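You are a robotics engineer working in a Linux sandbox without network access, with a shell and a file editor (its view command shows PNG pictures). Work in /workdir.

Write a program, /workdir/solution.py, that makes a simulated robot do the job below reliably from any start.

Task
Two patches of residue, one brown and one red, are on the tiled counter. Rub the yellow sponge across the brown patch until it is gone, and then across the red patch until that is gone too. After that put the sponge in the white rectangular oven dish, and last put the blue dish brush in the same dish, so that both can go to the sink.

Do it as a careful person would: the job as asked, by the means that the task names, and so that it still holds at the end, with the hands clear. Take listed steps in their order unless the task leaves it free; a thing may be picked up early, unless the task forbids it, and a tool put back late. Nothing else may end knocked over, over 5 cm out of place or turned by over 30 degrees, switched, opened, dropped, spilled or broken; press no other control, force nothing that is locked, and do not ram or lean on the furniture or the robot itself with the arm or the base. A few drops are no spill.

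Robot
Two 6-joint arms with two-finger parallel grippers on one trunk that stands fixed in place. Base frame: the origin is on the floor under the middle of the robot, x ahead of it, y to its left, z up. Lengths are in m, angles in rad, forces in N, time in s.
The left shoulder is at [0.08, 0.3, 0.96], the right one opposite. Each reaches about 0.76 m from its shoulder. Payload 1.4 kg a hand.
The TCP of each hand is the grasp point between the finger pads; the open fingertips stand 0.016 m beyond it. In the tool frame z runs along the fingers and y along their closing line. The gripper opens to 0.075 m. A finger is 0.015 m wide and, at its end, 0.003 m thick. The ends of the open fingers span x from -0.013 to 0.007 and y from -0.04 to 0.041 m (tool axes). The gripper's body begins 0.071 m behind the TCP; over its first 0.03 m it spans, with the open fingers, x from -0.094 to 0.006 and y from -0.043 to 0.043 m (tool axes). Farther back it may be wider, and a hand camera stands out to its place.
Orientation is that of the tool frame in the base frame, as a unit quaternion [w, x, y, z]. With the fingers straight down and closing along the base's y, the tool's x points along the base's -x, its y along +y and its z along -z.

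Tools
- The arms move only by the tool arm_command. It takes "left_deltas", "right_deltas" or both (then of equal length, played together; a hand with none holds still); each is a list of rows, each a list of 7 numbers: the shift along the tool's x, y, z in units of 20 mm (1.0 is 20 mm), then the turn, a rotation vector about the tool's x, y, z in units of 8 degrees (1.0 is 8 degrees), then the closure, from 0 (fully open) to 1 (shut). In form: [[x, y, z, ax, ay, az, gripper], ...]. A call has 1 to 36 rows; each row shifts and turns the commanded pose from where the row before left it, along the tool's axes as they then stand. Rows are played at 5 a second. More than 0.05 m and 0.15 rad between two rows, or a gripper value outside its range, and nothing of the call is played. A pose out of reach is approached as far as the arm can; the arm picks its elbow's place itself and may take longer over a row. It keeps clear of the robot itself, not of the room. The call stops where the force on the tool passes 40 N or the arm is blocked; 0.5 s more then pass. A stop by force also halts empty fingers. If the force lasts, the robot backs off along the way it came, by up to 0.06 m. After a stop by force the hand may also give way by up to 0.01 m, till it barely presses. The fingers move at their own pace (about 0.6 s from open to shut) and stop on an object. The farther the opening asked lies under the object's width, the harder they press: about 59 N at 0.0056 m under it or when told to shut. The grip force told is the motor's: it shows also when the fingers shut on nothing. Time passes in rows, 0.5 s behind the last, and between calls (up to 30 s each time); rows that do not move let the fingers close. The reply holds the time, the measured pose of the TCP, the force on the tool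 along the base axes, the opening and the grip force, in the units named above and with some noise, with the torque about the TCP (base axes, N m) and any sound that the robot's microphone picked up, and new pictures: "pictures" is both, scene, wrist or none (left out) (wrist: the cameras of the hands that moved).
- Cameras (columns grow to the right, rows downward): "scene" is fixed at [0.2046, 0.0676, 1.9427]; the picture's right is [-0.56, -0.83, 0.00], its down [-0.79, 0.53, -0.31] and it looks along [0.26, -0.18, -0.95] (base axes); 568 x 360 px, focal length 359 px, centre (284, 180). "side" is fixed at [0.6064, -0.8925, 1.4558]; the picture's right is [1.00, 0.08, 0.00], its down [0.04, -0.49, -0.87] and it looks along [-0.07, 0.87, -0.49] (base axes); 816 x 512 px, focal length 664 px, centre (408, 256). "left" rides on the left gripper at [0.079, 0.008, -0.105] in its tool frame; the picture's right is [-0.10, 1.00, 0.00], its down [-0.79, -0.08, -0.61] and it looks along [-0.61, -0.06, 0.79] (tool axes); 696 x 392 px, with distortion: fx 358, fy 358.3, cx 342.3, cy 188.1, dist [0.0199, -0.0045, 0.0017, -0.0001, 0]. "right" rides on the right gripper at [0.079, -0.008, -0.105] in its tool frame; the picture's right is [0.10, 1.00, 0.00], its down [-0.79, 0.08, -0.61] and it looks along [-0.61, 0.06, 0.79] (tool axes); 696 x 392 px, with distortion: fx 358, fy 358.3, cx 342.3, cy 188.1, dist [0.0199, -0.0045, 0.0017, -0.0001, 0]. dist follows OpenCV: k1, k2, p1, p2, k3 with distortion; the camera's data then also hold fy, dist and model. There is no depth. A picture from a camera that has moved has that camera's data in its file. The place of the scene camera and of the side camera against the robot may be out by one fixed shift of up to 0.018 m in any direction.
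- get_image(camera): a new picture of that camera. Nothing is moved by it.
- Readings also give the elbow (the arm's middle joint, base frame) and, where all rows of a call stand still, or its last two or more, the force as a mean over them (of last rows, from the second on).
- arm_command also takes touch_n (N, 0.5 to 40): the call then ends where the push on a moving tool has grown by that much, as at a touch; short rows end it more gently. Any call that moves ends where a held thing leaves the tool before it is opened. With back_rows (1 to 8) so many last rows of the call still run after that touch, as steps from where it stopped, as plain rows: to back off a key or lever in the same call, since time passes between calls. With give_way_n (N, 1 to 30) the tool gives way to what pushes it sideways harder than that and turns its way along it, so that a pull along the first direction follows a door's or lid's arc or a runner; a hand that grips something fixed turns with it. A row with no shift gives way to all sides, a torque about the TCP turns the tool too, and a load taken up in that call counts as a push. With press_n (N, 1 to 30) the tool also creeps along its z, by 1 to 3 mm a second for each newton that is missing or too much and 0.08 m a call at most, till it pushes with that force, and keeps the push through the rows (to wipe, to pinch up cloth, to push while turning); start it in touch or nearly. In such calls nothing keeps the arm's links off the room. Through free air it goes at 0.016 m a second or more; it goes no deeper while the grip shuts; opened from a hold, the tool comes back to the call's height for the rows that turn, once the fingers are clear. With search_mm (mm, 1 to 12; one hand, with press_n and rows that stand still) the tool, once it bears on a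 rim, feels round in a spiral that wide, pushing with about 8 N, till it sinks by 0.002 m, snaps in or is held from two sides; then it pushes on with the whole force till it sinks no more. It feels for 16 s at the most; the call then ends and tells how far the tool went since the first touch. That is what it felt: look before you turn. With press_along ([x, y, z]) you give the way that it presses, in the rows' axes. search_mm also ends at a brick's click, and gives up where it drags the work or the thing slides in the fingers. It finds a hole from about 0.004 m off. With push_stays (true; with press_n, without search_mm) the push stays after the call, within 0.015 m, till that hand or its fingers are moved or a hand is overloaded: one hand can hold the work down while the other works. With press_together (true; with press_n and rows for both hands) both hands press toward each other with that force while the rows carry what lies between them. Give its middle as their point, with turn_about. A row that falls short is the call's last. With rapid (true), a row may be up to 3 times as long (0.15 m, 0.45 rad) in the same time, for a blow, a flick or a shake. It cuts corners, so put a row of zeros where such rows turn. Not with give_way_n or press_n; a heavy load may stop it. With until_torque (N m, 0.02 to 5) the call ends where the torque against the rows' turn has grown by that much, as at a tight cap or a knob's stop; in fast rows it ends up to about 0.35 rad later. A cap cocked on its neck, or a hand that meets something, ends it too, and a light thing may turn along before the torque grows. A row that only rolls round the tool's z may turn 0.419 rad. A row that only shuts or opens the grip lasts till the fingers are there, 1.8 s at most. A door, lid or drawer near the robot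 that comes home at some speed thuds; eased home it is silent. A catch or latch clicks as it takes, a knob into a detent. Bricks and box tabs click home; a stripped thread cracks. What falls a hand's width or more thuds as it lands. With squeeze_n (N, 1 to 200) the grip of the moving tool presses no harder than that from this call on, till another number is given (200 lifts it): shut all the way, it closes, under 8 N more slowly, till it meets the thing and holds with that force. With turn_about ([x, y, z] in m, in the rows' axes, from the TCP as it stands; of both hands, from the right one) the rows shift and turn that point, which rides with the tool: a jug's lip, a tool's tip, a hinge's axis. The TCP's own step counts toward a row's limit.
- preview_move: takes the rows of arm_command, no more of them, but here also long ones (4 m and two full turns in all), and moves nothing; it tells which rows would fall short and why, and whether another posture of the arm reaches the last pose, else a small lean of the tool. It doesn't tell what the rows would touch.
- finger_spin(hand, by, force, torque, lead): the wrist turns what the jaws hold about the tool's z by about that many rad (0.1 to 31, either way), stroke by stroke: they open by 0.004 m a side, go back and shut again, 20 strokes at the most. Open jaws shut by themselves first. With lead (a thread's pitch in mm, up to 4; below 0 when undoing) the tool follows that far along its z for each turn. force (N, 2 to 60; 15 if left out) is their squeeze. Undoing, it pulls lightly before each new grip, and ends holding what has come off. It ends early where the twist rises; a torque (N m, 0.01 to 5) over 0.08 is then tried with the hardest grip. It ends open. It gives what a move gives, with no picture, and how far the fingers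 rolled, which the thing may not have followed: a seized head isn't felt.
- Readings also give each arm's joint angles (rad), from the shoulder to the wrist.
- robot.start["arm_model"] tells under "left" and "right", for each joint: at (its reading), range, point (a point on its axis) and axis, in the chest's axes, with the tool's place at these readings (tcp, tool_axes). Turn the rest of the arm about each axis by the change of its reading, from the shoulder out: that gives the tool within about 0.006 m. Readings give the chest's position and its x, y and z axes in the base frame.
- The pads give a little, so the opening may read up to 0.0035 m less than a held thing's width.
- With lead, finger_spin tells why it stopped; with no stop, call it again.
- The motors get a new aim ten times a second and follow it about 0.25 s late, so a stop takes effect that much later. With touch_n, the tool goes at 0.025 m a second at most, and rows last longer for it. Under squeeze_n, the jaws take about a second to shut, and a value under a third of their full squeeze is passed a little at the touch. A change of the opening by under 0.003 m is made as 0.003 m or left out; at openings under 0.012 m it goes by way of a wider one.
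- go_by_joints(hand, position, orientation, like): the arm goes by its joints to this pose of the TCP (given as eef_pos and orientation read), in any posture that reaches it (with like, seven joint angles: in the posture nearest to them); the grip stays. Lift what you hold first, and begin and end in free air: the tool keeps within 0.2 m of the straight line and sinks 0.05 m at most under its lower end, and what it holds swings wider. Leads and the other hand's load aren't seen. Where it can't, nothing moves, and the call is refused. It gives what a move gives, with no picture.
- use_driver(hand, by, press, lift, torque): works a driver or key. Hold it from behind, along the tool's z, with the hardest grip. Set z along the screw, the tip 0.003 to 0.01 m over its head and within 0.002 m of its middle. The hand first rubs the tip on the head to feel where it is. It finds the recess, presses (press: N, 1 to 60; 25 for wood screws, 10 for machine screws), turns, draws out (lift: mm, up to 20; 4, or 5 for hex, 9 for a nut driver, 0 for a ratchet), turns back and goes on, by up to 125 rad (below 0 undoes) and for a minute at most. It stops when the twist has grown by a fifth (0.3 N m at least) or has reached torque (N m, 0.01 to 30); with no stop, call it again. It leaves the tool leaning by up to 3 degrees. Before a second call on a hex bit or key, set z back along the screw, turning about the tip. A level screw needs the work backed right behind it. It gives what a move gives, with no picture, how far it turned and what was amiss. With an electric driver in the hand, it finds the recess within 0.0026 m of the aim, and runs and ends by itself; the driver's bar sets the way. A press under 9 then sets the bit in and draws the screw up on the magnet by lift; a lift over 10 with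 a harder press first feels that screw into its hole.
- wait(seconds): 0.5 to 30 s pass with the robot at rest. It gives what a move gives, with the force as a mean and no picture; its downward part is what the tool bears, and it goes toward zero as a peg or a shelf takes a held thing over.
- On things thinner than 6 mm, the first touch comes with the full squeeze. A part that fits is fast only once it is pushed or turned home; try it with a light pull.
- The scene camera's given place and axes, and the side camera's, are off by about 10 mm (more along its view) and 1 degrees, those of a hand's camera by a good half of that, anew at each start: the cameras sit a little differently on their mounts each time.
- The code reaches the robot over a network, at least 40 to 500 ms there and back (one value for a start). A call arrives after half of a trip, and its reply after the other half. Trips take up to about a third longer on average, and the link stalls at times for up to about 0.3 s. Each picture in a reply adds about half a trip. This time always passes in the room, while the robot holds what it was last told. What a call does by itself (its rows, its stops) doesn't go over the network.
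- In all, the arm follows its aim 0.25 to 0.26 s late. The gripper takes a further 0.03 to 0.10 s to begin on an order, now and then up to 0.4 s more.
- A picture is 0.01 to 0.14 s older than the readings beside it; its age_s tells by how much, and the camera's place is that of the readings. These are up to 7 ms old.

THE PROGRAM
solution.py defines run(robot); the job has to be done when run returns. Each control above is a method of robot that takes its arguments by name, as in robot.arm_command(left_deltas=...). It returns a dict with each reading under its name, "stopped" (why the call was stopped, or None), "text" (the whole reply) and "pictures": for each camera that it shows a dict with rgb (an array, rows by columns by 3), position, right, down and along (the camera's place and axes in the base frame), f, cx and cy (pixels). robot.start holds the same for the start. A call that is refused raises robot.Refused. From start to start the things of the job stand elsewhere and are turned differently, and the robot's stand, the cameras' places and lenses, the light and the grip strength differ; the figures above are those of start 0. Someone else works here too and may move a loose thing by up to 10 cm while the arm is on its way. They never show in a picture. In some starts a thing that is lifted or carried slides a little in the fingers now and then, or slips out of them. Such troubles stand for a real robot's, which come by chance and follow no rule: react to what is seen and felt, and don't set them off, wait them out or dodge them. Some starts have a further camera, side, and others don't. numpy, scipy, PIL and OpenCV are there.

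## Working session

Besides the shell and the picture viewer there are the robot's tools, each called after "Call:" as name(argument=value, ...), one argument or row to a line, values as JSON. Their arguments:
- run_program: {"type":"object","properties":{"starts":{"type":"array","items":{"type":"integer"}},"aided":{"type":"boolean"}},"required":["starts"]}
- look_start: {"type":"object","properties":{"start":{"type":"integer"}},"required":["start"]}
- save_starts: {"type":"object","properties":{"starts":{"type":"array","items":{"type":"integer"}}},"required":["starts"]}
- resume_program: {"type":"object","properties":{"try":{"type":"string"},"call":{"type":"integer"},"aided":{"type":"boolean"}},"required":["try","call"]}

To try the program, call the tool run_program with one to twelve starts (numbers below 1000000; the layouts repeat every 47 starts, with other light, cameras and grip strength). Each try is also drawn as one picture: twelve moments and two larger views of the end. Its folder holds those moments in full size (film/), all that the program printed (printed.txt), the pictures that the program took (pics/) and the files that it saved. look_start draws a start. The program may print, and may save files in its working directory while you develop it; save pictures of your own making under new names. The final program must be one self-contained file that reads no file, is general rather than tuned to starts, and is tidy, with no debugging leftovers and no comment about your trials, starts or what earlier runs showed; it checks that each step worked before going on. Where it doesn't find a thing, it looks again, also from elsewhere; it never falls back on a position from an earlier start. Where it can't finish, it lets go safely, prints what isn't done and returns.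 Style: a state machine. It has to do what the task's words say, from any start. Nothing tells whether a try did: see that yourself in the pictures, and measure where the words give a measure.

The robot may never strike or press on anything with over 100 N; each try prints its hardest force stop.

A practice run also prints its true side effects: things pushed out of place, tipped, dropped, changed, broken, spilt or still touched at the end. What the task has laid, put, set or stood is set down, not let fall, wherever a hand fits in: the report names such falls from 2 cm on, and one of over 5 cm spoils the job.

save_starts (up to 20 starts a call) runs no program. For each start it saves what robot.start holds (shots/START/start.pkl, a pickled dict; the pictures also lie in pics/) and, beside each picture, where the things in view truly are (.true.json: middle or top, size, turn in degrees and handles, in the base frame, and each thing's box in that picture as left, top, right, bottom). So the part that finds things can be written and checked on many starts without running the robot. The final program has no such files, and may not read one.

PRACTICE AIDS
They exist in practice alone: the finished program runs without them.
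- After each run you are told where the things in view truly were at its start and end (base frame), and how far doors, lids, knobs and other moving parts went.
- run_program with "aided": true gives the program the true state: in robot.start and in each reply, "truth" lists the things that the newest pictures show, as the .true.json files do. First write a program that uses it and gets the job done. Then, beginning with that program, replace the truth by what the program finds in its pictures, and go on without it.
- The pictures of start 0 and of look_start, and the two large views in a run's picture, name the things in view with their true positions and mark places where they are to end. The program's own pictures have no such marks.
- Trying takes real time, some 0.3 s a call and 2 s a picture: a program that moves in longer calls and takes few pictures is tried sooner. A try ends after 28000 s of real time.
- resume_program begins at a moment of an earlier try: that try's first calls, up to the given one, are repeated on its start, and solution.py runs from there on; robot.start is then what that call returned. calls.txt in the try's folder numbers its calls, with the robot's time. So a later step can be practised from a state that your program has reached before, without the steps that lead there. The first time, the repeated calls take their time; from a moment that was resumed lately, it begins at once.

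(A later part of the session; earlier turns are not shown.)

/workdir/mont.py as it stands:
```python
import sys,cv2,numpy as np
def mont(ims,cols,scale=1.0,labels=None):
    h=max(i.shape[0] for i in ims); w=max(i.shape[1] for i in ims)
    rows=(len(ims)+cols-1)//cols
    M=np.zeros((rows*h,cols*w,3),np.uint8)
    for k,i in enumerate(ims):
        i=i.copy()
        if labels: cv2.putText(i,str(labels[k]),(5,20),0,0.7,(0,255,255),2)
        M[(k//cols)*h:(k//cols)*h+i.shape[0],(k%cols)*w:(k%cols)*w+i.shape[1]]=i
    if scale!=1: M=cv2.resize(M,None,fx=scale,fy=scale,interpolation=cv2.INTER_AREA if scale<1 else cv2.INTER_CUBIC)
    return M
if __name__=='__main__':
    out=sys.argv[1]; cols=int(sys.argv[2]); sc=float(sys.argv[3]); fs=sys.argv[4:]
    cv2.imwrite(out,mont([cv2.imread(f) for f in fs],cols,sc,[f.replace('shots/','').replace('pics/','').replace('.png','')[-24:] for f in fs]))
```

Call:
run_program(
  starts=[155,156,157,158,159,160,161,162,181,182,275,276],
  aided=true,
)

```text
start 155: the program ran to its end; ended at 248 s after 110 calls; force stops 0; side effects: none; picture: runs/037_start155/film.png
truly, at the start (base frame, m): sponge middle [0.474, -0.431, 0.928]; oven dish middle [0.381, -0.581, 0.942], turned -40.0 degrees; dish brush middle [0.113, -0.696, 0.932], turned 41.0 degrees; top drawer middle [0.207, -0.752, 0.78], slid to 0.0 (shut 0.0, open 0.475)
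truly, at the end (base frame, m): sponge middle [0.341, -0.513, 0.934]; oven dish middle [0.381, -0.581, 0.942], turned -40.0 degrees; dish brush middle [0.37, -0.589, 0.938], turned 165.0 degrees; left front burner knob middle [-0.163, -0.82, 0.832], turned to 128.0 degrees (shut 0.0, open 170.0); top drawer middle [0.207, -0.752, 0.78], slid to 0.0 (shut 0.0, open 0.475)
truly, parts that move: top drawer slides from 0 (shut) to 475 (open) mm: 0 at the start, 0 to 0 on the way, 0 at the end; second drawer slides from 0 (shut) to 475 (open) mm: 0 at the start, 0 to 0 on the way, 0 at the end; kitchen scale tare button slides from 0 (shut) to 2 (open) mm: -0 at the start, -0 to -0 on the way, -0 at the end; right pan cupboard door turns from 0 (shut) to 108 (open) degrees: 0 at the start, 0 to 0 on the way, 0 at the end; dial turns from 0 (shut) to 355 (open) degrees: 0 at the start, 0 to 0 on the way, 0 at the end; left front burner knob turns from 0 (shut) to 170 (open) degrees: 128 at the start, 128 to 128 on the way, 128 at the end
REVI [r 1.2 l33 r0 o-5] TAKE d1 d0 g7 WIPE g7 smear 0/1.00 WIPE g7 drops 283/1.00/r83/k4 WIPE g6 SET_ REVI [r 1.2 l42 r0 o-7] TAKE d1 d0 g6 WIPE g6 drops 0/0.97/r105/k4 STOW REVI [r 0.1 l12 r0 o-11 s-0] TAKE dNone TAKE: the brush doesn't show where it lay RECO REVI [r 0.2 l12 r0 o-11 s-0] TAKE d1 d1 g44 STOW REVI Done: t=247

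start 156: the program ran to its end; ended at 246 s after 115 calls; force stops 0; side effects: none; picture: runs/037_start156/film.png
truly, at the start (base frame, m): sponge middle [0.584, 0.089, 0.928]; oven dish middle [0.652, -0.156, 0.942], turned -176.0 degrees; dish brush middle [0.57, -0.439, 0.932], turned 67.0 degrees; top drawer middle [0.628, -0.385, 0.78], slid to 0.0 (shut 0.0, open 0.475); glass pot lid middle [0.53, 0.6, 0.949], turned -90.0 degrees; second drawer middle [0.628, -0.385, 0.636], slid to 0.0 (shut 0.0, open 0.475); right pan cupboard door middle [0.429, 0.085, 0.51], turned to 0.0 degrees (shut 0.0, open 108.0)
truly, at the end (base frame, m): sponge middle [0.576, -0.137, 0.934]; oven dish middle [0.652, -0.156, 0.942], turned -176.0 degrees; dish brush middle [0.639, -0.184, 0.938], turned 33.0 degrees; glass pot lid middle [0.53, 0.6, 0.949], turned -90.0 degrees; left front burner knob middle [0.414, -0.695, 0.832], turned to 128.0 degrees (shut 0.0, open 170.0); top drawer middle [0.628, -0.385, 0.78], slid to 0.0 (shut 0.0, open 0.475)
truly, parts that move: top drawer slides from 0 (shut) to 475 (open) mm: 0 at the start, 0 to 0 on the way, 0 at the end; second drawer slides from 0 (shut) to 475 (open) mm: 0 at the start, 0 to 0 on the way, 0 at the end; right pan cupboard door turns from 0 (shut) to 108 (open) degrees: 0 at the start, 0 to 0 on the way, 0 at the end; kitchen scale tare button slides from 0 (shut) to 2 (open) mm: -0 at the start, -0 to -0 on the way, -0 at the end; dial turns from 0 (shut) to 355 (open) degrees: 0 at the start, 0 to 0 on the way, 0 at the end; left front burner knob turns from 0 (shut) to 170 (open) degrees: 128 at the start, 128 to 128 on the way, 128 at the end
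REVI [l 3.7 l33 r0 o-5] TAKE d3 d0 g7 WIPE g6 smear 0/1.00 WIPE g7 drops 508/1.00/r82/k4 WIPE g6 drops 0/0.98/r105/k4 STOW SET_ REVI [r 0.5 l30 r0 o-5] TAKE d3 d0 g6 STOW REVI [r 4.2 l39 r-8 o-42 s-13] TAKE d2 d2 g41 STOW REVI Done: t=246

start 157: the program ran to its end; ended at 186 s after 97 calls; force stops 0; side effects: none; picture: runs/037_start157/film.png
truly, at the start (base frame, m): sponge middle [0.634, 0.123, 0.928]; oven dish middle [0.628, -0.116, 0.942], turned 180.0 degrees; dish brush middle [0.63, -0.334, 0.932], turned -149.0 degrees; top drawer middle [0.678, -0.335, 0.78], slid to 0.0 (shut 0.0, open 0.475); right pan cupboard door middle [0.479, 0.135, 0.51], turned to 0.0 degrees (shut 0.0, open 108.0); glass pot lid middle [0.58, 0.65, 0.949], turned -90.0 degrees; second drawer middle [0.678, -0.335, 0.636], slid to 0.0 (shut 0.0, open 0.475)
truly, at the end (base frame, m): sponge middle [0.56, -0.085, 0.934]; oven dish middle [0.628, -0.116, 0.942], turned 180.0 degrees; dish brush middle [0.621, -0.149, 0.938], turned -166.0 degrees; left front burner knob middle [0.464, -0.645, 0.832], turned to 128.0 degrees (shut 0.0, open 170.0); glass pot lid middle [0.58, 0.65, 0.949], turned -90.0 degrees
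truly, parts that move: top drawer slides from 0 (shut) to 475 (open) mm: 0 at the start, 0 to 0 on the way, 0 at the end; right pan cupboard door turns from 0 (shut) to 108 (open) degrees: 0 at the start, 0 to 0 on the way, 0 at the end; second drawer slides from 0 (shut) to 475 (open) mm: 0 at the start, 0 to 0 on the way, 0 at the end; left front burner knob turns from 0 (shut) to 170 (open) degrees: 128 at the start, 128 to 128 on the way, 128 at the end; kitchen scale tare button slides from 0 (shut) to 2 (open) mm: -0 at the start, -0 to -0 on the way, -0 at the end
REVI [l 1.9 l39 r0 o-6] TAKE d2 d1 g7 WIPE g6 smear 0/1.00 WIPE g6 drops 317/0.99/r83/k3 WIPE g7 drops 0/0.97/r104/k4 STOW REVI [r 1.4 l27 r0 o44 s-0] TAKE d1 d1 g58 STOW REVI Done: t=186

start 158: the program ran to its end; ended at 210 s after 109 calls; force stops 0; side effects: none; picture: runs/037_start158/film.png
truly, at the start (base frame, m): sponge middle [0.665, 0.15, 0.928]; oven dish middle [0.703, -0.057, 0.942], turned 171.0 degrees; dish brush middle [0.551, -0.317, 0.932], turned 165.0 degrees; left front burner knob middle [0.464, -0.595, 0.832], turned to 128.0 degrees (shut 0.0, open 170.0); top drawer middle [0.678, -0.285, 0.78], slid to 0.0 (shut 0.0, open 0.475); right pan cupboard door middle [0.479, 0.185, 0.51], turned to 0.0 degrees (shut 0.0, open 108.0); left rear burner knob middle [0.464, -0.705, 0.832], turned to 128.0 degrees (shut 0.0, open 170.0); second drawer middle [0.678, -0.285, 0.636], slid to 0.0 (shut 0.0, open 0.475)
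truly, at the end (base frame, m): sponge middle [0.653, -0.024, 0.934]; oven dish middle [0.703, -0.057, 0.942], turned 171.0 degrees; dish brush middle [0.688, -0.088, 0.938], turned -174.0 degrees; left front burner knob middle [0.464, -0.595, 0.832], turned to 128.0 degrees (shut 0.0, open 170.0); left rear burner knob middle [0.464, -0.705, 0.832], turned to 128.0 degrees (shut 0.0, open 170.0); glass pot lid middle [0.58, 0.7, 0.949], turned -90.0 degrees
truly, parts that move: left front burner knob turns from 0 (shut) to 170 (open) degrees: 128 at the start, 128 to 128 on the way, 128 at the end; top drawer slides from 0 (shut) to 475 (open) mm: 0 at the start, 0 to 0 on the way, 0 at the end; right pan cupboard door turns from 0 (shut) to 108 (open) degrees: 0 at the start, 0 to 0 on the way, 0 at the end; left rear burner knob turns from 0 (shut) to 170 (open) degrees: 128 at the start, 128 to 128 on the way, 128 at the end; second drawer slides from 0 (shut) to 475 (open) mm: 0 at the start, 0 to 0 on the way, 0 at the end; kitchen scale tare button slides from 0 (shut) to 2 (open) mm: -0 at the start, -0 to -0 on the way, -0 at the end; dial turns from 0 (shut) to 355 (open) degrees: 0 at the start, 0 to 0 on the way, 0 at the end
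REVI [l 3.6 l46 r0 o4] DRAW d2 REVI [l 2.9 l45 r0 o-17] TAKE d2 d0 g7 WIPE g7 smear 0/1.00 WIPE g7 drops 172/0.90/r82/k4 WIPE g7 drops 0/0.95/r103/k4 STOW REVI [r 3.5 l45 r0 o39 s-0] TAKE d1 d1 g53 STOW REVI Done: t=209

start 159: the program ran to its end; ended at 222 s after 113 calls; force stops 0; side effects: none; picture: runs/037_start159/film.png
truly, at the start (base frame, m): sponge middle [0.552, 0.075, 0.928]; oven dish middle [0.55, -0.12, 0.942], turned 0.0 degrees; dish brush middle [0.61, -0.339, 0.932], turned 153.0 degrees; left front burner knob middle [0.364, -0.645, 0.832], turned to 128.0 degrees (shut 0.0, open 170.0); left rear burner knob middle [0.364, -0.755, 0.832], turned to 128.0 degrees (shut 0.0, open 170.0); glass pot lid middle [0.48, 0.65, 0.949], turned -90.0 degrees; top drawer middle [0.578, -0.335, 0.78], slid to 0.0 (shut 0.0, open 0.475)
truly, at the end (base frame, m): sponge middle [0.478, -0.094, 0.934]; oven dish middle [0.55, -0.12, 0.942], turned 0.0 degrees; dish brush middle [0.537, -0.152, 0.938], turned -160.0 degrees; left front burner knob middle [0.364, -0.645, 0.832], turned to 128.0 degrees (shut 0.0, open 170.0); glass pot lid middle [0.48, 0.65, 0.949], turned -90.0 degrees; left rear burner knob middle [0.364, -0.755, 0.832], turned to 128.0 degrees (shut 0.0, open 170.0); top drawer middle [0.578, -0.335, 0.78], slid to 0.0 (shut 0.0, open 0.475)
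truly, parts that move: left front burner knob turns from 0 (shut) to 170 (open) degrees: 128 at the start, 128 to 128 on the way, 128 at the end; left rear burner knob turns from 0 (shut) to 170 (open) degrees: 128 at the start, 128 to 128 on the way, 128 at the end; top drawer slides from 0 (shut) to 475 (open) mm: 0 at the start, 0 to 0 on the way, 0 at the end; kitchen scale tare button slides from 0 (shut) to 2 (open) mm: -0 at the start, -0 to -0 on the way, -0 at the end; second drawer slides from 0 (shut) to 475 (open) mm: 0 at the start, 0 to 0 on the way, 0 at the end; dial turns from 0 (shut) to 355 (open) degrees: 0 at the start, 0 to 0 on the way, 0 at the end
REVI [l 2.1 l34 r0 o3] DRAW d1 REVI [l 1.4 l45 r0 o-7] TAKE d0 d1 g7 WIPE g7 smear 0/1.00 WIPE g6 drops 304/0.99/r83/k3 WIPE g7 drops 0/0.99/r105/k4 STOW REVI [r 0.9 l24 r-0 o45 s-0] TAKE dNone TAKE: the brush doesn't show where it lay RECO REVI [r 2.0 l39 r0 o41 s-0] TAKE d1 d1 g44 STOW REVI Done: t=222

start 160: the program ran to its end; ended at 239 s after 121 calls; force stops 0; side effects: none; picture: runs/037_start160/film.png
truly, at the start (base frame, m): sponge middle [0.59, 0.075, 0.928]; oven dish middle [0.647, -0.158, 0.942], turned -7.0 degrees; dish brush middle [0.499, -0.422, 0.932], turned -47.0 degrees; top drawer middle [0.628, -0.385, 0.78], slid to 0.0 (shut 0.0, open 0.475); glass pot lid middle [0.53, 0.6, 0.949], turned -90.0 degrees; second drawer middle [0.628, -0.385, 0.636], slid to 0.0 (shut 0.0, open 0.475); right pan cupboard door middle [0.429, 0.085, 0.51], turned to 0.0 degrees (shut 0.0, open 108.0)
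truly, at the end (base frame, m): sponge middle [0.575, -0.112, 0.934]; oven dish middle [0.647, -0.158, 0.942], turned -7.0 degrees; dish brush middle [0.627, -0.169, 0.938], turned 27.0 degrees; glass pot lid middle [0.53, 0.6, 0.949], turned -90.0 degrees; left front burner knob middle [0.414, -0.695, 0.832], turned to 128.0 degrees (shut 0.0, open 170.0); top drawer middle [0.628, -0.385, 0.78], slid to 0.0 (shut 0.0, open 0.475)
truly, parts that move: top drawer slides from 0 (shut) to 475 (open) mm: 0 at the start, 0 to 0 on the way, 0 at the end; second drawer slides from 0 (shut) to 475 (open) mm: 0 at the start, 0 to 0 on the way, 0 at the end; right pan cupboard door turns from 0 (shut) to 108 (open) degrees: 0 at the start, 0 to 0 on the way, 0 at the end; kitchen scale tare button slides from 0 (shut) to 2 (open) mm: -0 at the start, -0 to -0 on the way, -0 at the end; left rear burner knob turns from 0 (shut) to 170 (open) degrees: 128 at the start, 128 to 128 on the way, 128 at the end; dial turns from 0 (shut) to 355 (open) degrees: 0 at the start, 0 to 0 on the way, 0 at the end; left front burner knob turns from 0 (shut) to 170 (open) degrees: 128 at the start, 128 to 128 on the way, 128 at the end
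REVI [l 3.8 l36 r0 o-6] TAKE d1 d1 g6 WIPE g6 smear 0/1.00 WIPE g7 drops 525/1.00/r82/k4 WIPE g7 drops 0/0.98/r105/k4 STOW SET_ REVI [r 0.5 l30 r0 o-5] TAKE d2 d0 g7 STOW REVI [r 2.2 l42 r0 o28 s-0] TAKE dNone TAKE: the brush doesn't show where it lay RECO REVI [r 1.8 l30 r0 o-41 s-0] TAKE d1 d1 g41 STOW REVI Done: t=239

start 161: the program ran to its end; ended at 208 s after 108 calls; force stops 0; side effects: none; picture: runs/037_start161/film.png
truly, at the start (base frame, m): sponge middle [0.59, 0.097, 0.928]; oven dish middle [0.6, -0.12, 0.942], turned 0.0 degrees; dish brush middle [0.555, -0.39, 0.932], turned -71.0 degrees; top drawer middle [0.628, -0.335, 0.78], slid to 0.0 (shut 0.0, open 0.475); left front burner knob middle [0.414, -0.645, 0.832], turned to 128.0 degrees (shut 0.0, open 170.0); second drawer middle [0.628, -0.335, 0.636], slid to 0.0 (shut 0.0, open 0.475); glass pot lid middle [0.53, 0.65, 0.949], turned -90.0 degrees; right pan cupboard door middle [0.429, 0.135, 0.51], turned to 0.0 degrees (shut 0.0, open 108.0)
truly, at the end (base frame, m): sponge middle [0.535, -0.101, 0.934]; oven dish middle [0.6, -0.12, 0.942], turned 0.0 degrees; dish brush middle [0.595, -0.161, 0.938], turned 14.0 degrees; left front burner knob middle [0.414, -0.645, 0.832], turned to 128.0 degrees (shut 0.0, open 170.0); glass pot lid middle [0.53, 0.65, 0.949], turned -90.0 degrees; top drawer middle [0.628, -0.335, 0.78], slid to 0.0 (shut 0.0, open 0.475); left rear burner knob middle [0.414, -0.755, 0.832], turned to 128.0 degrees (shut 0.0, open 170.0)
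truly, parts that move: top drawer slides from 0 (shut) to 475 (open) mm: 0 at the start, 0 to 0 on the way, 0 at the end; left front burner knob turns from 0 (shut) to 170 (open) degrees: 128 at the start, 128 to 128 on the way, 128 at the end; second drawer slides from 0 (shut) to 475 (open) mm: 0 at the start, 0 to 0 on the way, 0 at the end; right pan cupboard door turns from 0 (shut) to 108 (open) degrees: 0 at the start, 0 to 0 on the way, 0 at the end; kitchen scale tare button slides from 0 (shut) to 2 (open) mm: -0 at the start, -0 to -0 on the way, -0 at the end; third drawer slides from 0 (shut) to 475 (open) mm: 0 at the start, 0 to 0 on the way, 0 at the end; dial turns from 0 (shut) to 355 (open) degrees: 0 at the start, 0 to 0 on the way, 0 at the end; left rear burner knob turns from 0 (shut) to 170 (open) degrees: 128 at the start, 128 to 128 on the way, 128 at the end
REVI [l 2.2 l45 r0 o-7] TAKE d1 d0 g7 WIPE g6 smear 0/1.00 WIPE g7 drops 218/0.97/r82/k4 WIPE g7 drops 0/0.94/r92/k4 STOW REVI [r 0.6 l36 r0 o26 s-0] TAKE d2 d4 g50 STOW REVI Done: t=208

start 162: the program ran to its end; ended at 247 s after 120 calls; force stops 0; side effects: none; picture: runs/037_start162/film.png
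truly, at the start (base frame, m): sponge middle [0.592, 0.155, 0.928]; oven dish middle [0.696, -0.117, 0.942], turned 7.0 degrees; dish brush middle [0.653, -0.298, 0.932], turned 177.0 degrees; left front burner knob middle [0.414, -0.595, 0.832], turned to 128.0 degrees (shut 0.0, open 170.0); top drawer middle [0.628, -0.285, 0.78], slid to 0.0 (shut 0.0, open 0.475); second drawer middle [0.628, -0.285, 0.636], slid to 0.0 (shut 0.0, open 0.475); right pan cupboard door middle [0.429, 0.185, 0.51], turned to 0.0 degrees (shut 0.0, open 108.0); left rear burner knob middle [0.414, -0.705, 0.832], turned to 128.0 degrees (shut 0.0, open 170.0)
truly, at the end (base frame, m): sponge middle [0.618, -0.1, 0.934]; oven dish middle [0.696, -0.117, 0.942], turned 7.0 degrees; dish brush middle [0.686, -0.151, 0.938], turned -159.0 degrees; left front burner knob middle [0.414, -0.595, 0.832], turned to 128.0 degrees (shut 0.0, open 170.0); left rear burner knob middle [0.414, -0.705, 0.832], turned to 128.0 degrees (shut 0.0, open 170.0); glass pot lid middle [0.53, 0.7, 0.949], turned -90.0 degrees; top drawer middle [0.628, -0.285, 0.78], slid to 0.0 (shut 0.0, open 0.475)
truly, parts that move: left front burner knob turns from 0 (shut) to 170 (open) degrees: 128 at the start, 128 to 128 on the way, 128 at the end; top drawer slides from 0 (shut) to 475 (open) mm: 0 at the start, 0 to 0 on the way, 0 at the end; second drawer slides from 0 (shut) to 475 (open) mm: 0 at the start, 0 to 0 on the way, 0 at the end; right pan cupboard door turns from 0 (shut) to 108 (open) degrees: 0 at the start, 0 to 0 on the way, 0 at the end; left rear burner knob turns from 0 (shut) to 170 (open) degrees: 128 at the start, 128 to 128 on the way, 128 at the end; kitchen scale tare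 button slides from 0 (shut) to 2 (open) mm: -0 at the start, -0 to -0 on the way, -0 at the end; dial turns from 0 (shut) to 355 (open) degrees: 0 at the start, 0 to 0 on the way, 0 at the end; third drawer slides from 0 (shut) to 475 (open) mm: 0 at the start, 0 to 0 on the way, 0 at the end
REVI [l 4.4 l34 r0 o1] DRAW d2 REVI [l 3.8 l39 r0 o-6] TAKE d0 d0 g8 WIPE g7 smear 0/1.00 WIPE g8 drops 373/0.98/r82/k3 WIPE g8 drops 0/0.98/r105/k4 STOW SET_ REVI [r 0.6 l39 r0 o-6] TAKE d1 d0 g8 STOW REVI [r 3.9 l45 r8 o39 s-0] TAKE d1 d2 g44 STOW REVI Done: t=247

start 181: the program ran to its end; ended at 258 s after 112 calls; force stops 0; side effects: none; picture: runs/037_start181/film.png
truly, at the start (base frame, m): sponge middle [0.59, 0.08, 0.928]; oven dish middle [0.642, -0.126, 0.942], turned 3.0 degrees; dish brush middle [0.576, -0.302, 0.932], turned -179.0 degrees; top drawer middle [0.628, -0.335, 0.78], slid to 0.0 (shut 0.0, open 0.475); second drawer middle [0.628, -0.335, 0.636], slid to 0.0 (shut 0.0, open 0.475); glass pot lid middle [0.53, 0.65, 0.949], turned -90.0 degrees; right pan cupboard door middle [0.429, 0.135, 0.51], turned to 0.0 degrees (shut 0.0, open 108.0)
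truly, at the end (base frame, m): sponge middle [0.568, -0.106, 0.934]; oven dish middle [0.642, -0.126, 0.942], turned 3.0 degrees; dish brush middle [0.629, -0.161, 0.938], turned -157.0 degrees; left front burner knob middle [0.414, -0.645, 0.832], turned to 128.0 degrees (shut 0.0, open 170.0); glass pot lid middle [0.53, 0.65, 0.949], turned -90.0 degrees; top drawer middle [0.628, -0.335, 0.78], slid to 0.0 (shut 0.0, open 0.475); left rear burner knob middle [0.414, -0.755, 0.832], turned to 128.0 degrees (shut 0.0, open 170.0)
truly, parts that move: top drawer slides from 0 (shut) to 475 (open) mm: 0 at the start, 0 to 0 on the way, 0 at the end; second drawer slides from 0 (shut) to 475 (open) mm: 0 at the start, 0 to 0 on the way, 0 at the end; right pan cupboard door turns from 0 (shut) to 108 (open) degrees: 0 at the start, 0 to 0 on the way, 0 at the end; kitchen scale tare button slides from 0 (shut) to 2 (open) mm: -0 at the start, -0 to -0 on the way, -0 at the end; dial turns from 0 (shut) to 355 (open) degrees: 0 at the start, 0 to 0 on the way, 0 at the end; left front burner knob turns from 0 (shut) to 170 (open) degrees: 128 at the start, 128 to 128 on the way, 128 at the end; left rear burner knob turns from 0 (shut) to 170 (open) degrees: 128 at the start, 128 to 128 on the way, 128 at the end
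REVI [l 3.8 l39 r0 o-6] TAKE d1 d1 g7 WIPE g6 smear 0/1.00 WIPE g7 drops 170/1.00/r82/k3 WIPE g7 drops 0/1.00/r95/k4 STOW SET_ REVI [r 0.5 l30 r0 o-5] TAKE d1 d1 g7 STOW REVI [r 1.6 l33 r0 o43 s-0] TAKE d2 d1 g35 STOW REVI Done: t=257

start 182: the program ran to its end; ended at 198 s after 98 calls; force stops 0; side effects: none; picture: runs/037_start182/film.png
truly, at the start (base frame, m): sponge middle [0.545, 0.143, 0.928]; oven dish middle [0.545, -0.14, 0.942], turned -4.0 degrees; dish brush middle [0.572, -0.346, 0.932], turned 18.0 degrees; left front burner knob middle [0.364, -0.645, 0.832], turned to 128.0 degrees (shut 0.0, open 170.0); left rear burner knob middle [0.364, -0.755, 0.832], turned to 128.0 degrees (shut 0.0, open 170.0); glass pot lid middle [0.48, 0.65, 0.949], turned -90.0 degrees; top drawer middle [0.578, -0.335, 0.78], slid to 0.0 (shut 0.0, open 0.475)
truly, at the end (base frame, m): sponge middle [0.476, -0.107, 0.934]; oven dish middle [0.545, -0.14, 0.942], turned -4.0 degrees; dish brush middle [0.551, -0.152, 0.938], turned 27.0 degrees; left front burner knob middle [0.364, -0.645, 0.832], turned to 128.0 degrees (shut 0.0, open 170.0); glass pot lid middle [0.48, 0.65, 0.949], turned -90.0 degrees; left rear burner knob middle [0.364, -0.755, 0.832], turned to 128.0 degrees (shut 0.0, open 170.0); top drawer middle [0.578, -0.335, 0.78], slid to 0.0 (shut 0.0, open 0.475)
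truly, parts that move: left front burner knob turns from 0 (shut) to 170 (open) degrees: 128 at the start, 128 to 128 on the way, 128 at the end; left rear burner knob turns from 0 (shut) to 170 (open) degrees: 128 at the start, 128 to 128 on the way, 128 at the end; top drawer slides from 0 (shut) to 475 (open) mm: 0 at the start, 0 to 0 on the way, 0 at the end; kitchen scale tare button slides from 0 (shut) to 2 (open) mm: -0 at the start, -0 to -0 on the way, -0 at the end; dial turns from 0 (shut) to 355 (open) degrees: 0 at the start, 0 to 0 on the way, 0 at the end
REVI [l 2.1 l33 r0 o-5] TAKE d1 d0 g6 WIPE g6 smear 0/1.00 WIPE g6 drops 354/1.00/r83/k4 WIPE g6 drops 0/0.97/r105/k4 STOW REVI [r 0.2 l24 r0 o7 s-0] TAKE d1 d1 g43 STOW REVI Done: t=197

start 275: the program ran to its end; ended at 205 s after 115 calls; force stops 0; side effects: none; picture: runs/037_start275/film.png
truly, at the start (base frame, m): sponge middle [0.59, 0.08, 0.928]; oven dish middle [0.642, -0.126, 0.942], turned 3.0 degrees; dish brush middle [0.576, -0.302, 0.932], turned -179.0 degrees; top drawer middle [0.628, -0.335, 0.78], slid to 0.0 (shut 0.0, open 0.475); left front burner knob middle [0.414, -0.645, 0.832], turned to 128.0 degrees (shut 0.0, open 170.0); second drawer middle [0.628, -0.335, 0.636], slid to 0.0 (shut 0.0, open 0.475); glass pot lid middle [0.53, 0.65, 0.949], turned -90.0 degrees; right pan cupboard door middle [0.429, 0.135, 0.51], turned to 0.0 degrees (shut 0.0, open 108.0)
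truly, at the end (base frame, m): sponge middle [0.565, -0.092, 0.934]; oven dish middle [0.642, -0.126, 0.942], turned 3.0 degrees; dish brush middle [0.631, -0.159, 0.938], turned -158.0 degrees; left front burner knob middle [0.414, -0.645, 0.832], turned to 128.0 degrees (shut 0.0, open 170.0); glass pot lid middle [0.53, 0.65, 0.949], turned -90.0 degrees; top drawer middle [0.628, -0.335, 0.78], slid to 0.0 (shut 0.0, open 0.475); left rear burner knob middle [0.414, -0.755, 0.832], turned to 128.0 degrees (shut 0.0, open 170.0)
truly, parts that move: top drawer slides from 0 (shut) to 475 (open) mm: 0 at the start, 0 to 0 on the way, 0 at the end; left front burner knob turns from 0 (shut) to 170 (open) degrees: 128 at the start, 128 to 128 on the way, 128 at the end; second drawer slides from 0 (shut) to 475 (open) mm: 0 at the start, 0 to 0 on the way, 0 at the end; right pan cupboard door turns from 0 (shut) to 108 (open) degrees: 0 at the start, 0 to 0 on the way, 0 at the end; left rear burner knob turns from 0 (shut) to 170 (open) degrees: 128 at the start, 128 to 128 on the way, 128 at the end; kitchen scale tare button slides from 0 (shut) to 2 (open) mm: -0 at the start, -0 to -0 on the way, -0 at the end; dial turns from 0 (shut) to 355 (open) degrees: 0 at the start, 0 to 0 on the way, 0 at the end
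REVI [l 3.8 l39 r0 o-6] TAKE d2 d1 g6 WIPE g7 smear 0/1.00 WIPE g6 drops 253/1.00/r82/k4 WIPE g6 drops 0/0.99/r92/k4 STOW SET_ REVI [r 0.6 l36 r0 o-6] TAKE d0 d0 g6 STOW REVI [r 1.6 l33 r0 o43 s-0] TAKE d2 d1 g34 STOW REVI Done: t=205

start 276: the program ran to its end; ended at 188 s after 94 calls; force stops 0; side effects: none; picture: runs/037_start276/film.png
truly, at the start (base frame, m): sponge middle [0.545, 0.143, 0.928]; oven dish middle [0.545, -0.14, 0.942], turned -4.0 degrees; dish brush middle [0.572, -0.346, 0.932], turned 18.0 degrees; left front burner knob middle [0.364, -0.645, 0.832], turned to 128.0 degrees (shut 0.0, open 170.0); left rear burner knob middle [0.364, -0.755, 0.832], turned to 128.0 degrees (shut 0.0, open 170.0); glass pot lid middle [0.48, 0.65, 0.949], turned -90.0 degrees; top drawer middle [0.578, -0.335, 0.78], slid to 0.0 (shut 0.0, open 0.475)
truly, at the end (base frame, m): sponge middle [0.477, -0.109, 0.934]; oven dish middle [0.545, -0.14, 0.942], turned -4.0 degrees; dish brush middle [0.552, -0.151, 0.938], turned 28.0 degrees; left front burner knob middle [0.364, -0.645, 0.832], turned to 128.0 degrees (shut 0.0, open 170.0); glass pot lid middle [0.48, 0.65, 0.949], turned -90.0 degrees; left rear burner knob middle [0.364, -0.755, 0.832], turned to 128.0 degrees (shut 0.0, open 170.0); top drawer middle [0.578, -0.335, 0.78], slid to 0.0 (shut 0.0, open 0.475)
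truly, parts that move: left front burner knob turns from 0 (shut) to 170 (open) degrees: 128 at the start, 128 to 128 on the way, 128 at the end; left rear burner knob turns from 0 (shut) to 170 (open) degrees: 128 at the start, 128 to 128 on the way, 128 at the end; top drawer slides from 0 (shut) to 475 (open) mm: 0 at the start, 0 to 0 on the way, 0 at the end; second drawer slides from 0 (shut) to 475 (open) mm: 0 at the start, 0 to 0 on the way, 0 at the end; kitchen scale tare button slides from 0 (shut) to 2 (open) mm: -0 at the start, -0 to -0 on the way, -0 at the end; right pan cupboard door turns from 0 (shut) to 108 (open) degrees: 0 at the start, 0 to 0 on the way, 0 at the end; dial turns from 0 (shut) to 355 (open) degrees: 0 at the start, 0 to 0 on the way, 0 at the end; third drawer slides from 0 (shut) to 475 (open) mm: 0 at the start, 0 to 0 on the way, 0 at the end
REVI [l 1.3 l33 r0 o-5] TAKE d3 d2 g6 WIPE g6 smear 0/1.00 WIPE g6 drops 382/0.99/r82/k3 WIPE g7 drops 0/0.99/r105/k4 STOW REVI [r 0.3 l24 r0 o7 s-0] TAKE d1 d1 g42 STOW REVI Done: t=188
```

```bash
cd /workdir && cp final_v2.py solution.py; python3 t40.py 37
```

```text
l 11 mean [-1.89  0.    0.07 -0.92  0.94] sd [1.46 0.   0.66 1.06 0.  ]
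[-4 -4 -3 -3 -2 -2 -1 -1  0  0  0]
corr [ 1.11495611 -0.8661453 ]
r 7 mean [0.22 0.   0.37 0.37 0.94] sd [0.39 0.   1.15 0.75 0.  ]
[0 0 0 0 0 1 1]
corr [0.22504178 0.13179975]
037_start157 l [-4.137  0.    -1.    -2.     0.944]
037_start160 l [-4.076  0.    -0.4   -3.1    0.944]
```

```bash
cd /workdir && cp main.py solution.py && cmp solution.py final_v3.py && awk 'length>120' solution.py | wc -l && cat fin.py && cat t36.py
```

```text
0
# rectified last scene picture of some runs
import sys,glob,json,cv2,re
from main import *
from mont import mont
def view_of(f):
    d=json.load(open(f[:-3]+'json'));d['rgb']=cv2.imread(f)[...,::-1];return View(d)
def flat(v,y0):
    g=level_grid([.16,y0],.36,.0017)[95:-70,::-1][::-1]
    return np.ascontiguousarray(v.sample(v.rgb,g)[...,::-1])
if __name__=='__main__':
    ims=[];lab=[]
    for pre in sys.argv[1:]:
        for r in sorted(glob.glob('runs/%s*'%pre),key=lambda r:int(r.split('start')[1])):
            fs=sorted(glob.glob(r+'/pics/*scene.png'));v0=view_of(fs[0]);find_counter(v0)
            v=view_of(fs[-1]);v.pose=v0.pose;d=find_dish(v);ims.append(flat(v,(d.p[1] if d else -.05)+.14));lab.append(r.split('start')[1])
    cv2.imwrite('v/fin.png',mont(ims,3 if len(ims)!=4 else 2,1,lab))
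# contrast-stretched end views of the wiped ground
import sys,glob
from fin import *
ims=[];lab=[]
for pre in sys.argv[1:]:
  for r in sorted(glob.glob('runs/%s*'%pre),key=lambda r:int(r.split('start')[1])):
    fs=sorted(glob.glob(r+'/pics/*scene.png'));v0=view_of(fs[0]);find_counter(v0);g=Ground()
    for f in fs[2:4]+fs[:1]:
        v=view_of(f);v.pose=v0.pose;p=find_patch(v,'red',np.array([.15,v.on_level(v.centre,0.)[1]+.1,0]))
        if p is not None: break
    mid=p.mean(0)+[-.045,-.06,0]
    gr=level_grid(mid,.155,.0015)[::-1,::-1];acc=0
    v=view_of(fs[-1]);v.pose=v0.pose
    im=np.log(v.sample(v.rgb,gr)[...,::-1].astype(np.float32)+5)
    bg=np.dstack([median_filter(im[...,i],15) for i in range(3)])
    ims.append(np.clip(150+(im-bg)*600,0,255).astype(np.uint8));lab.append(r.split('start')[1])
cv2.imwrite('v/a.png',mont(ims,6,1,lab))
```

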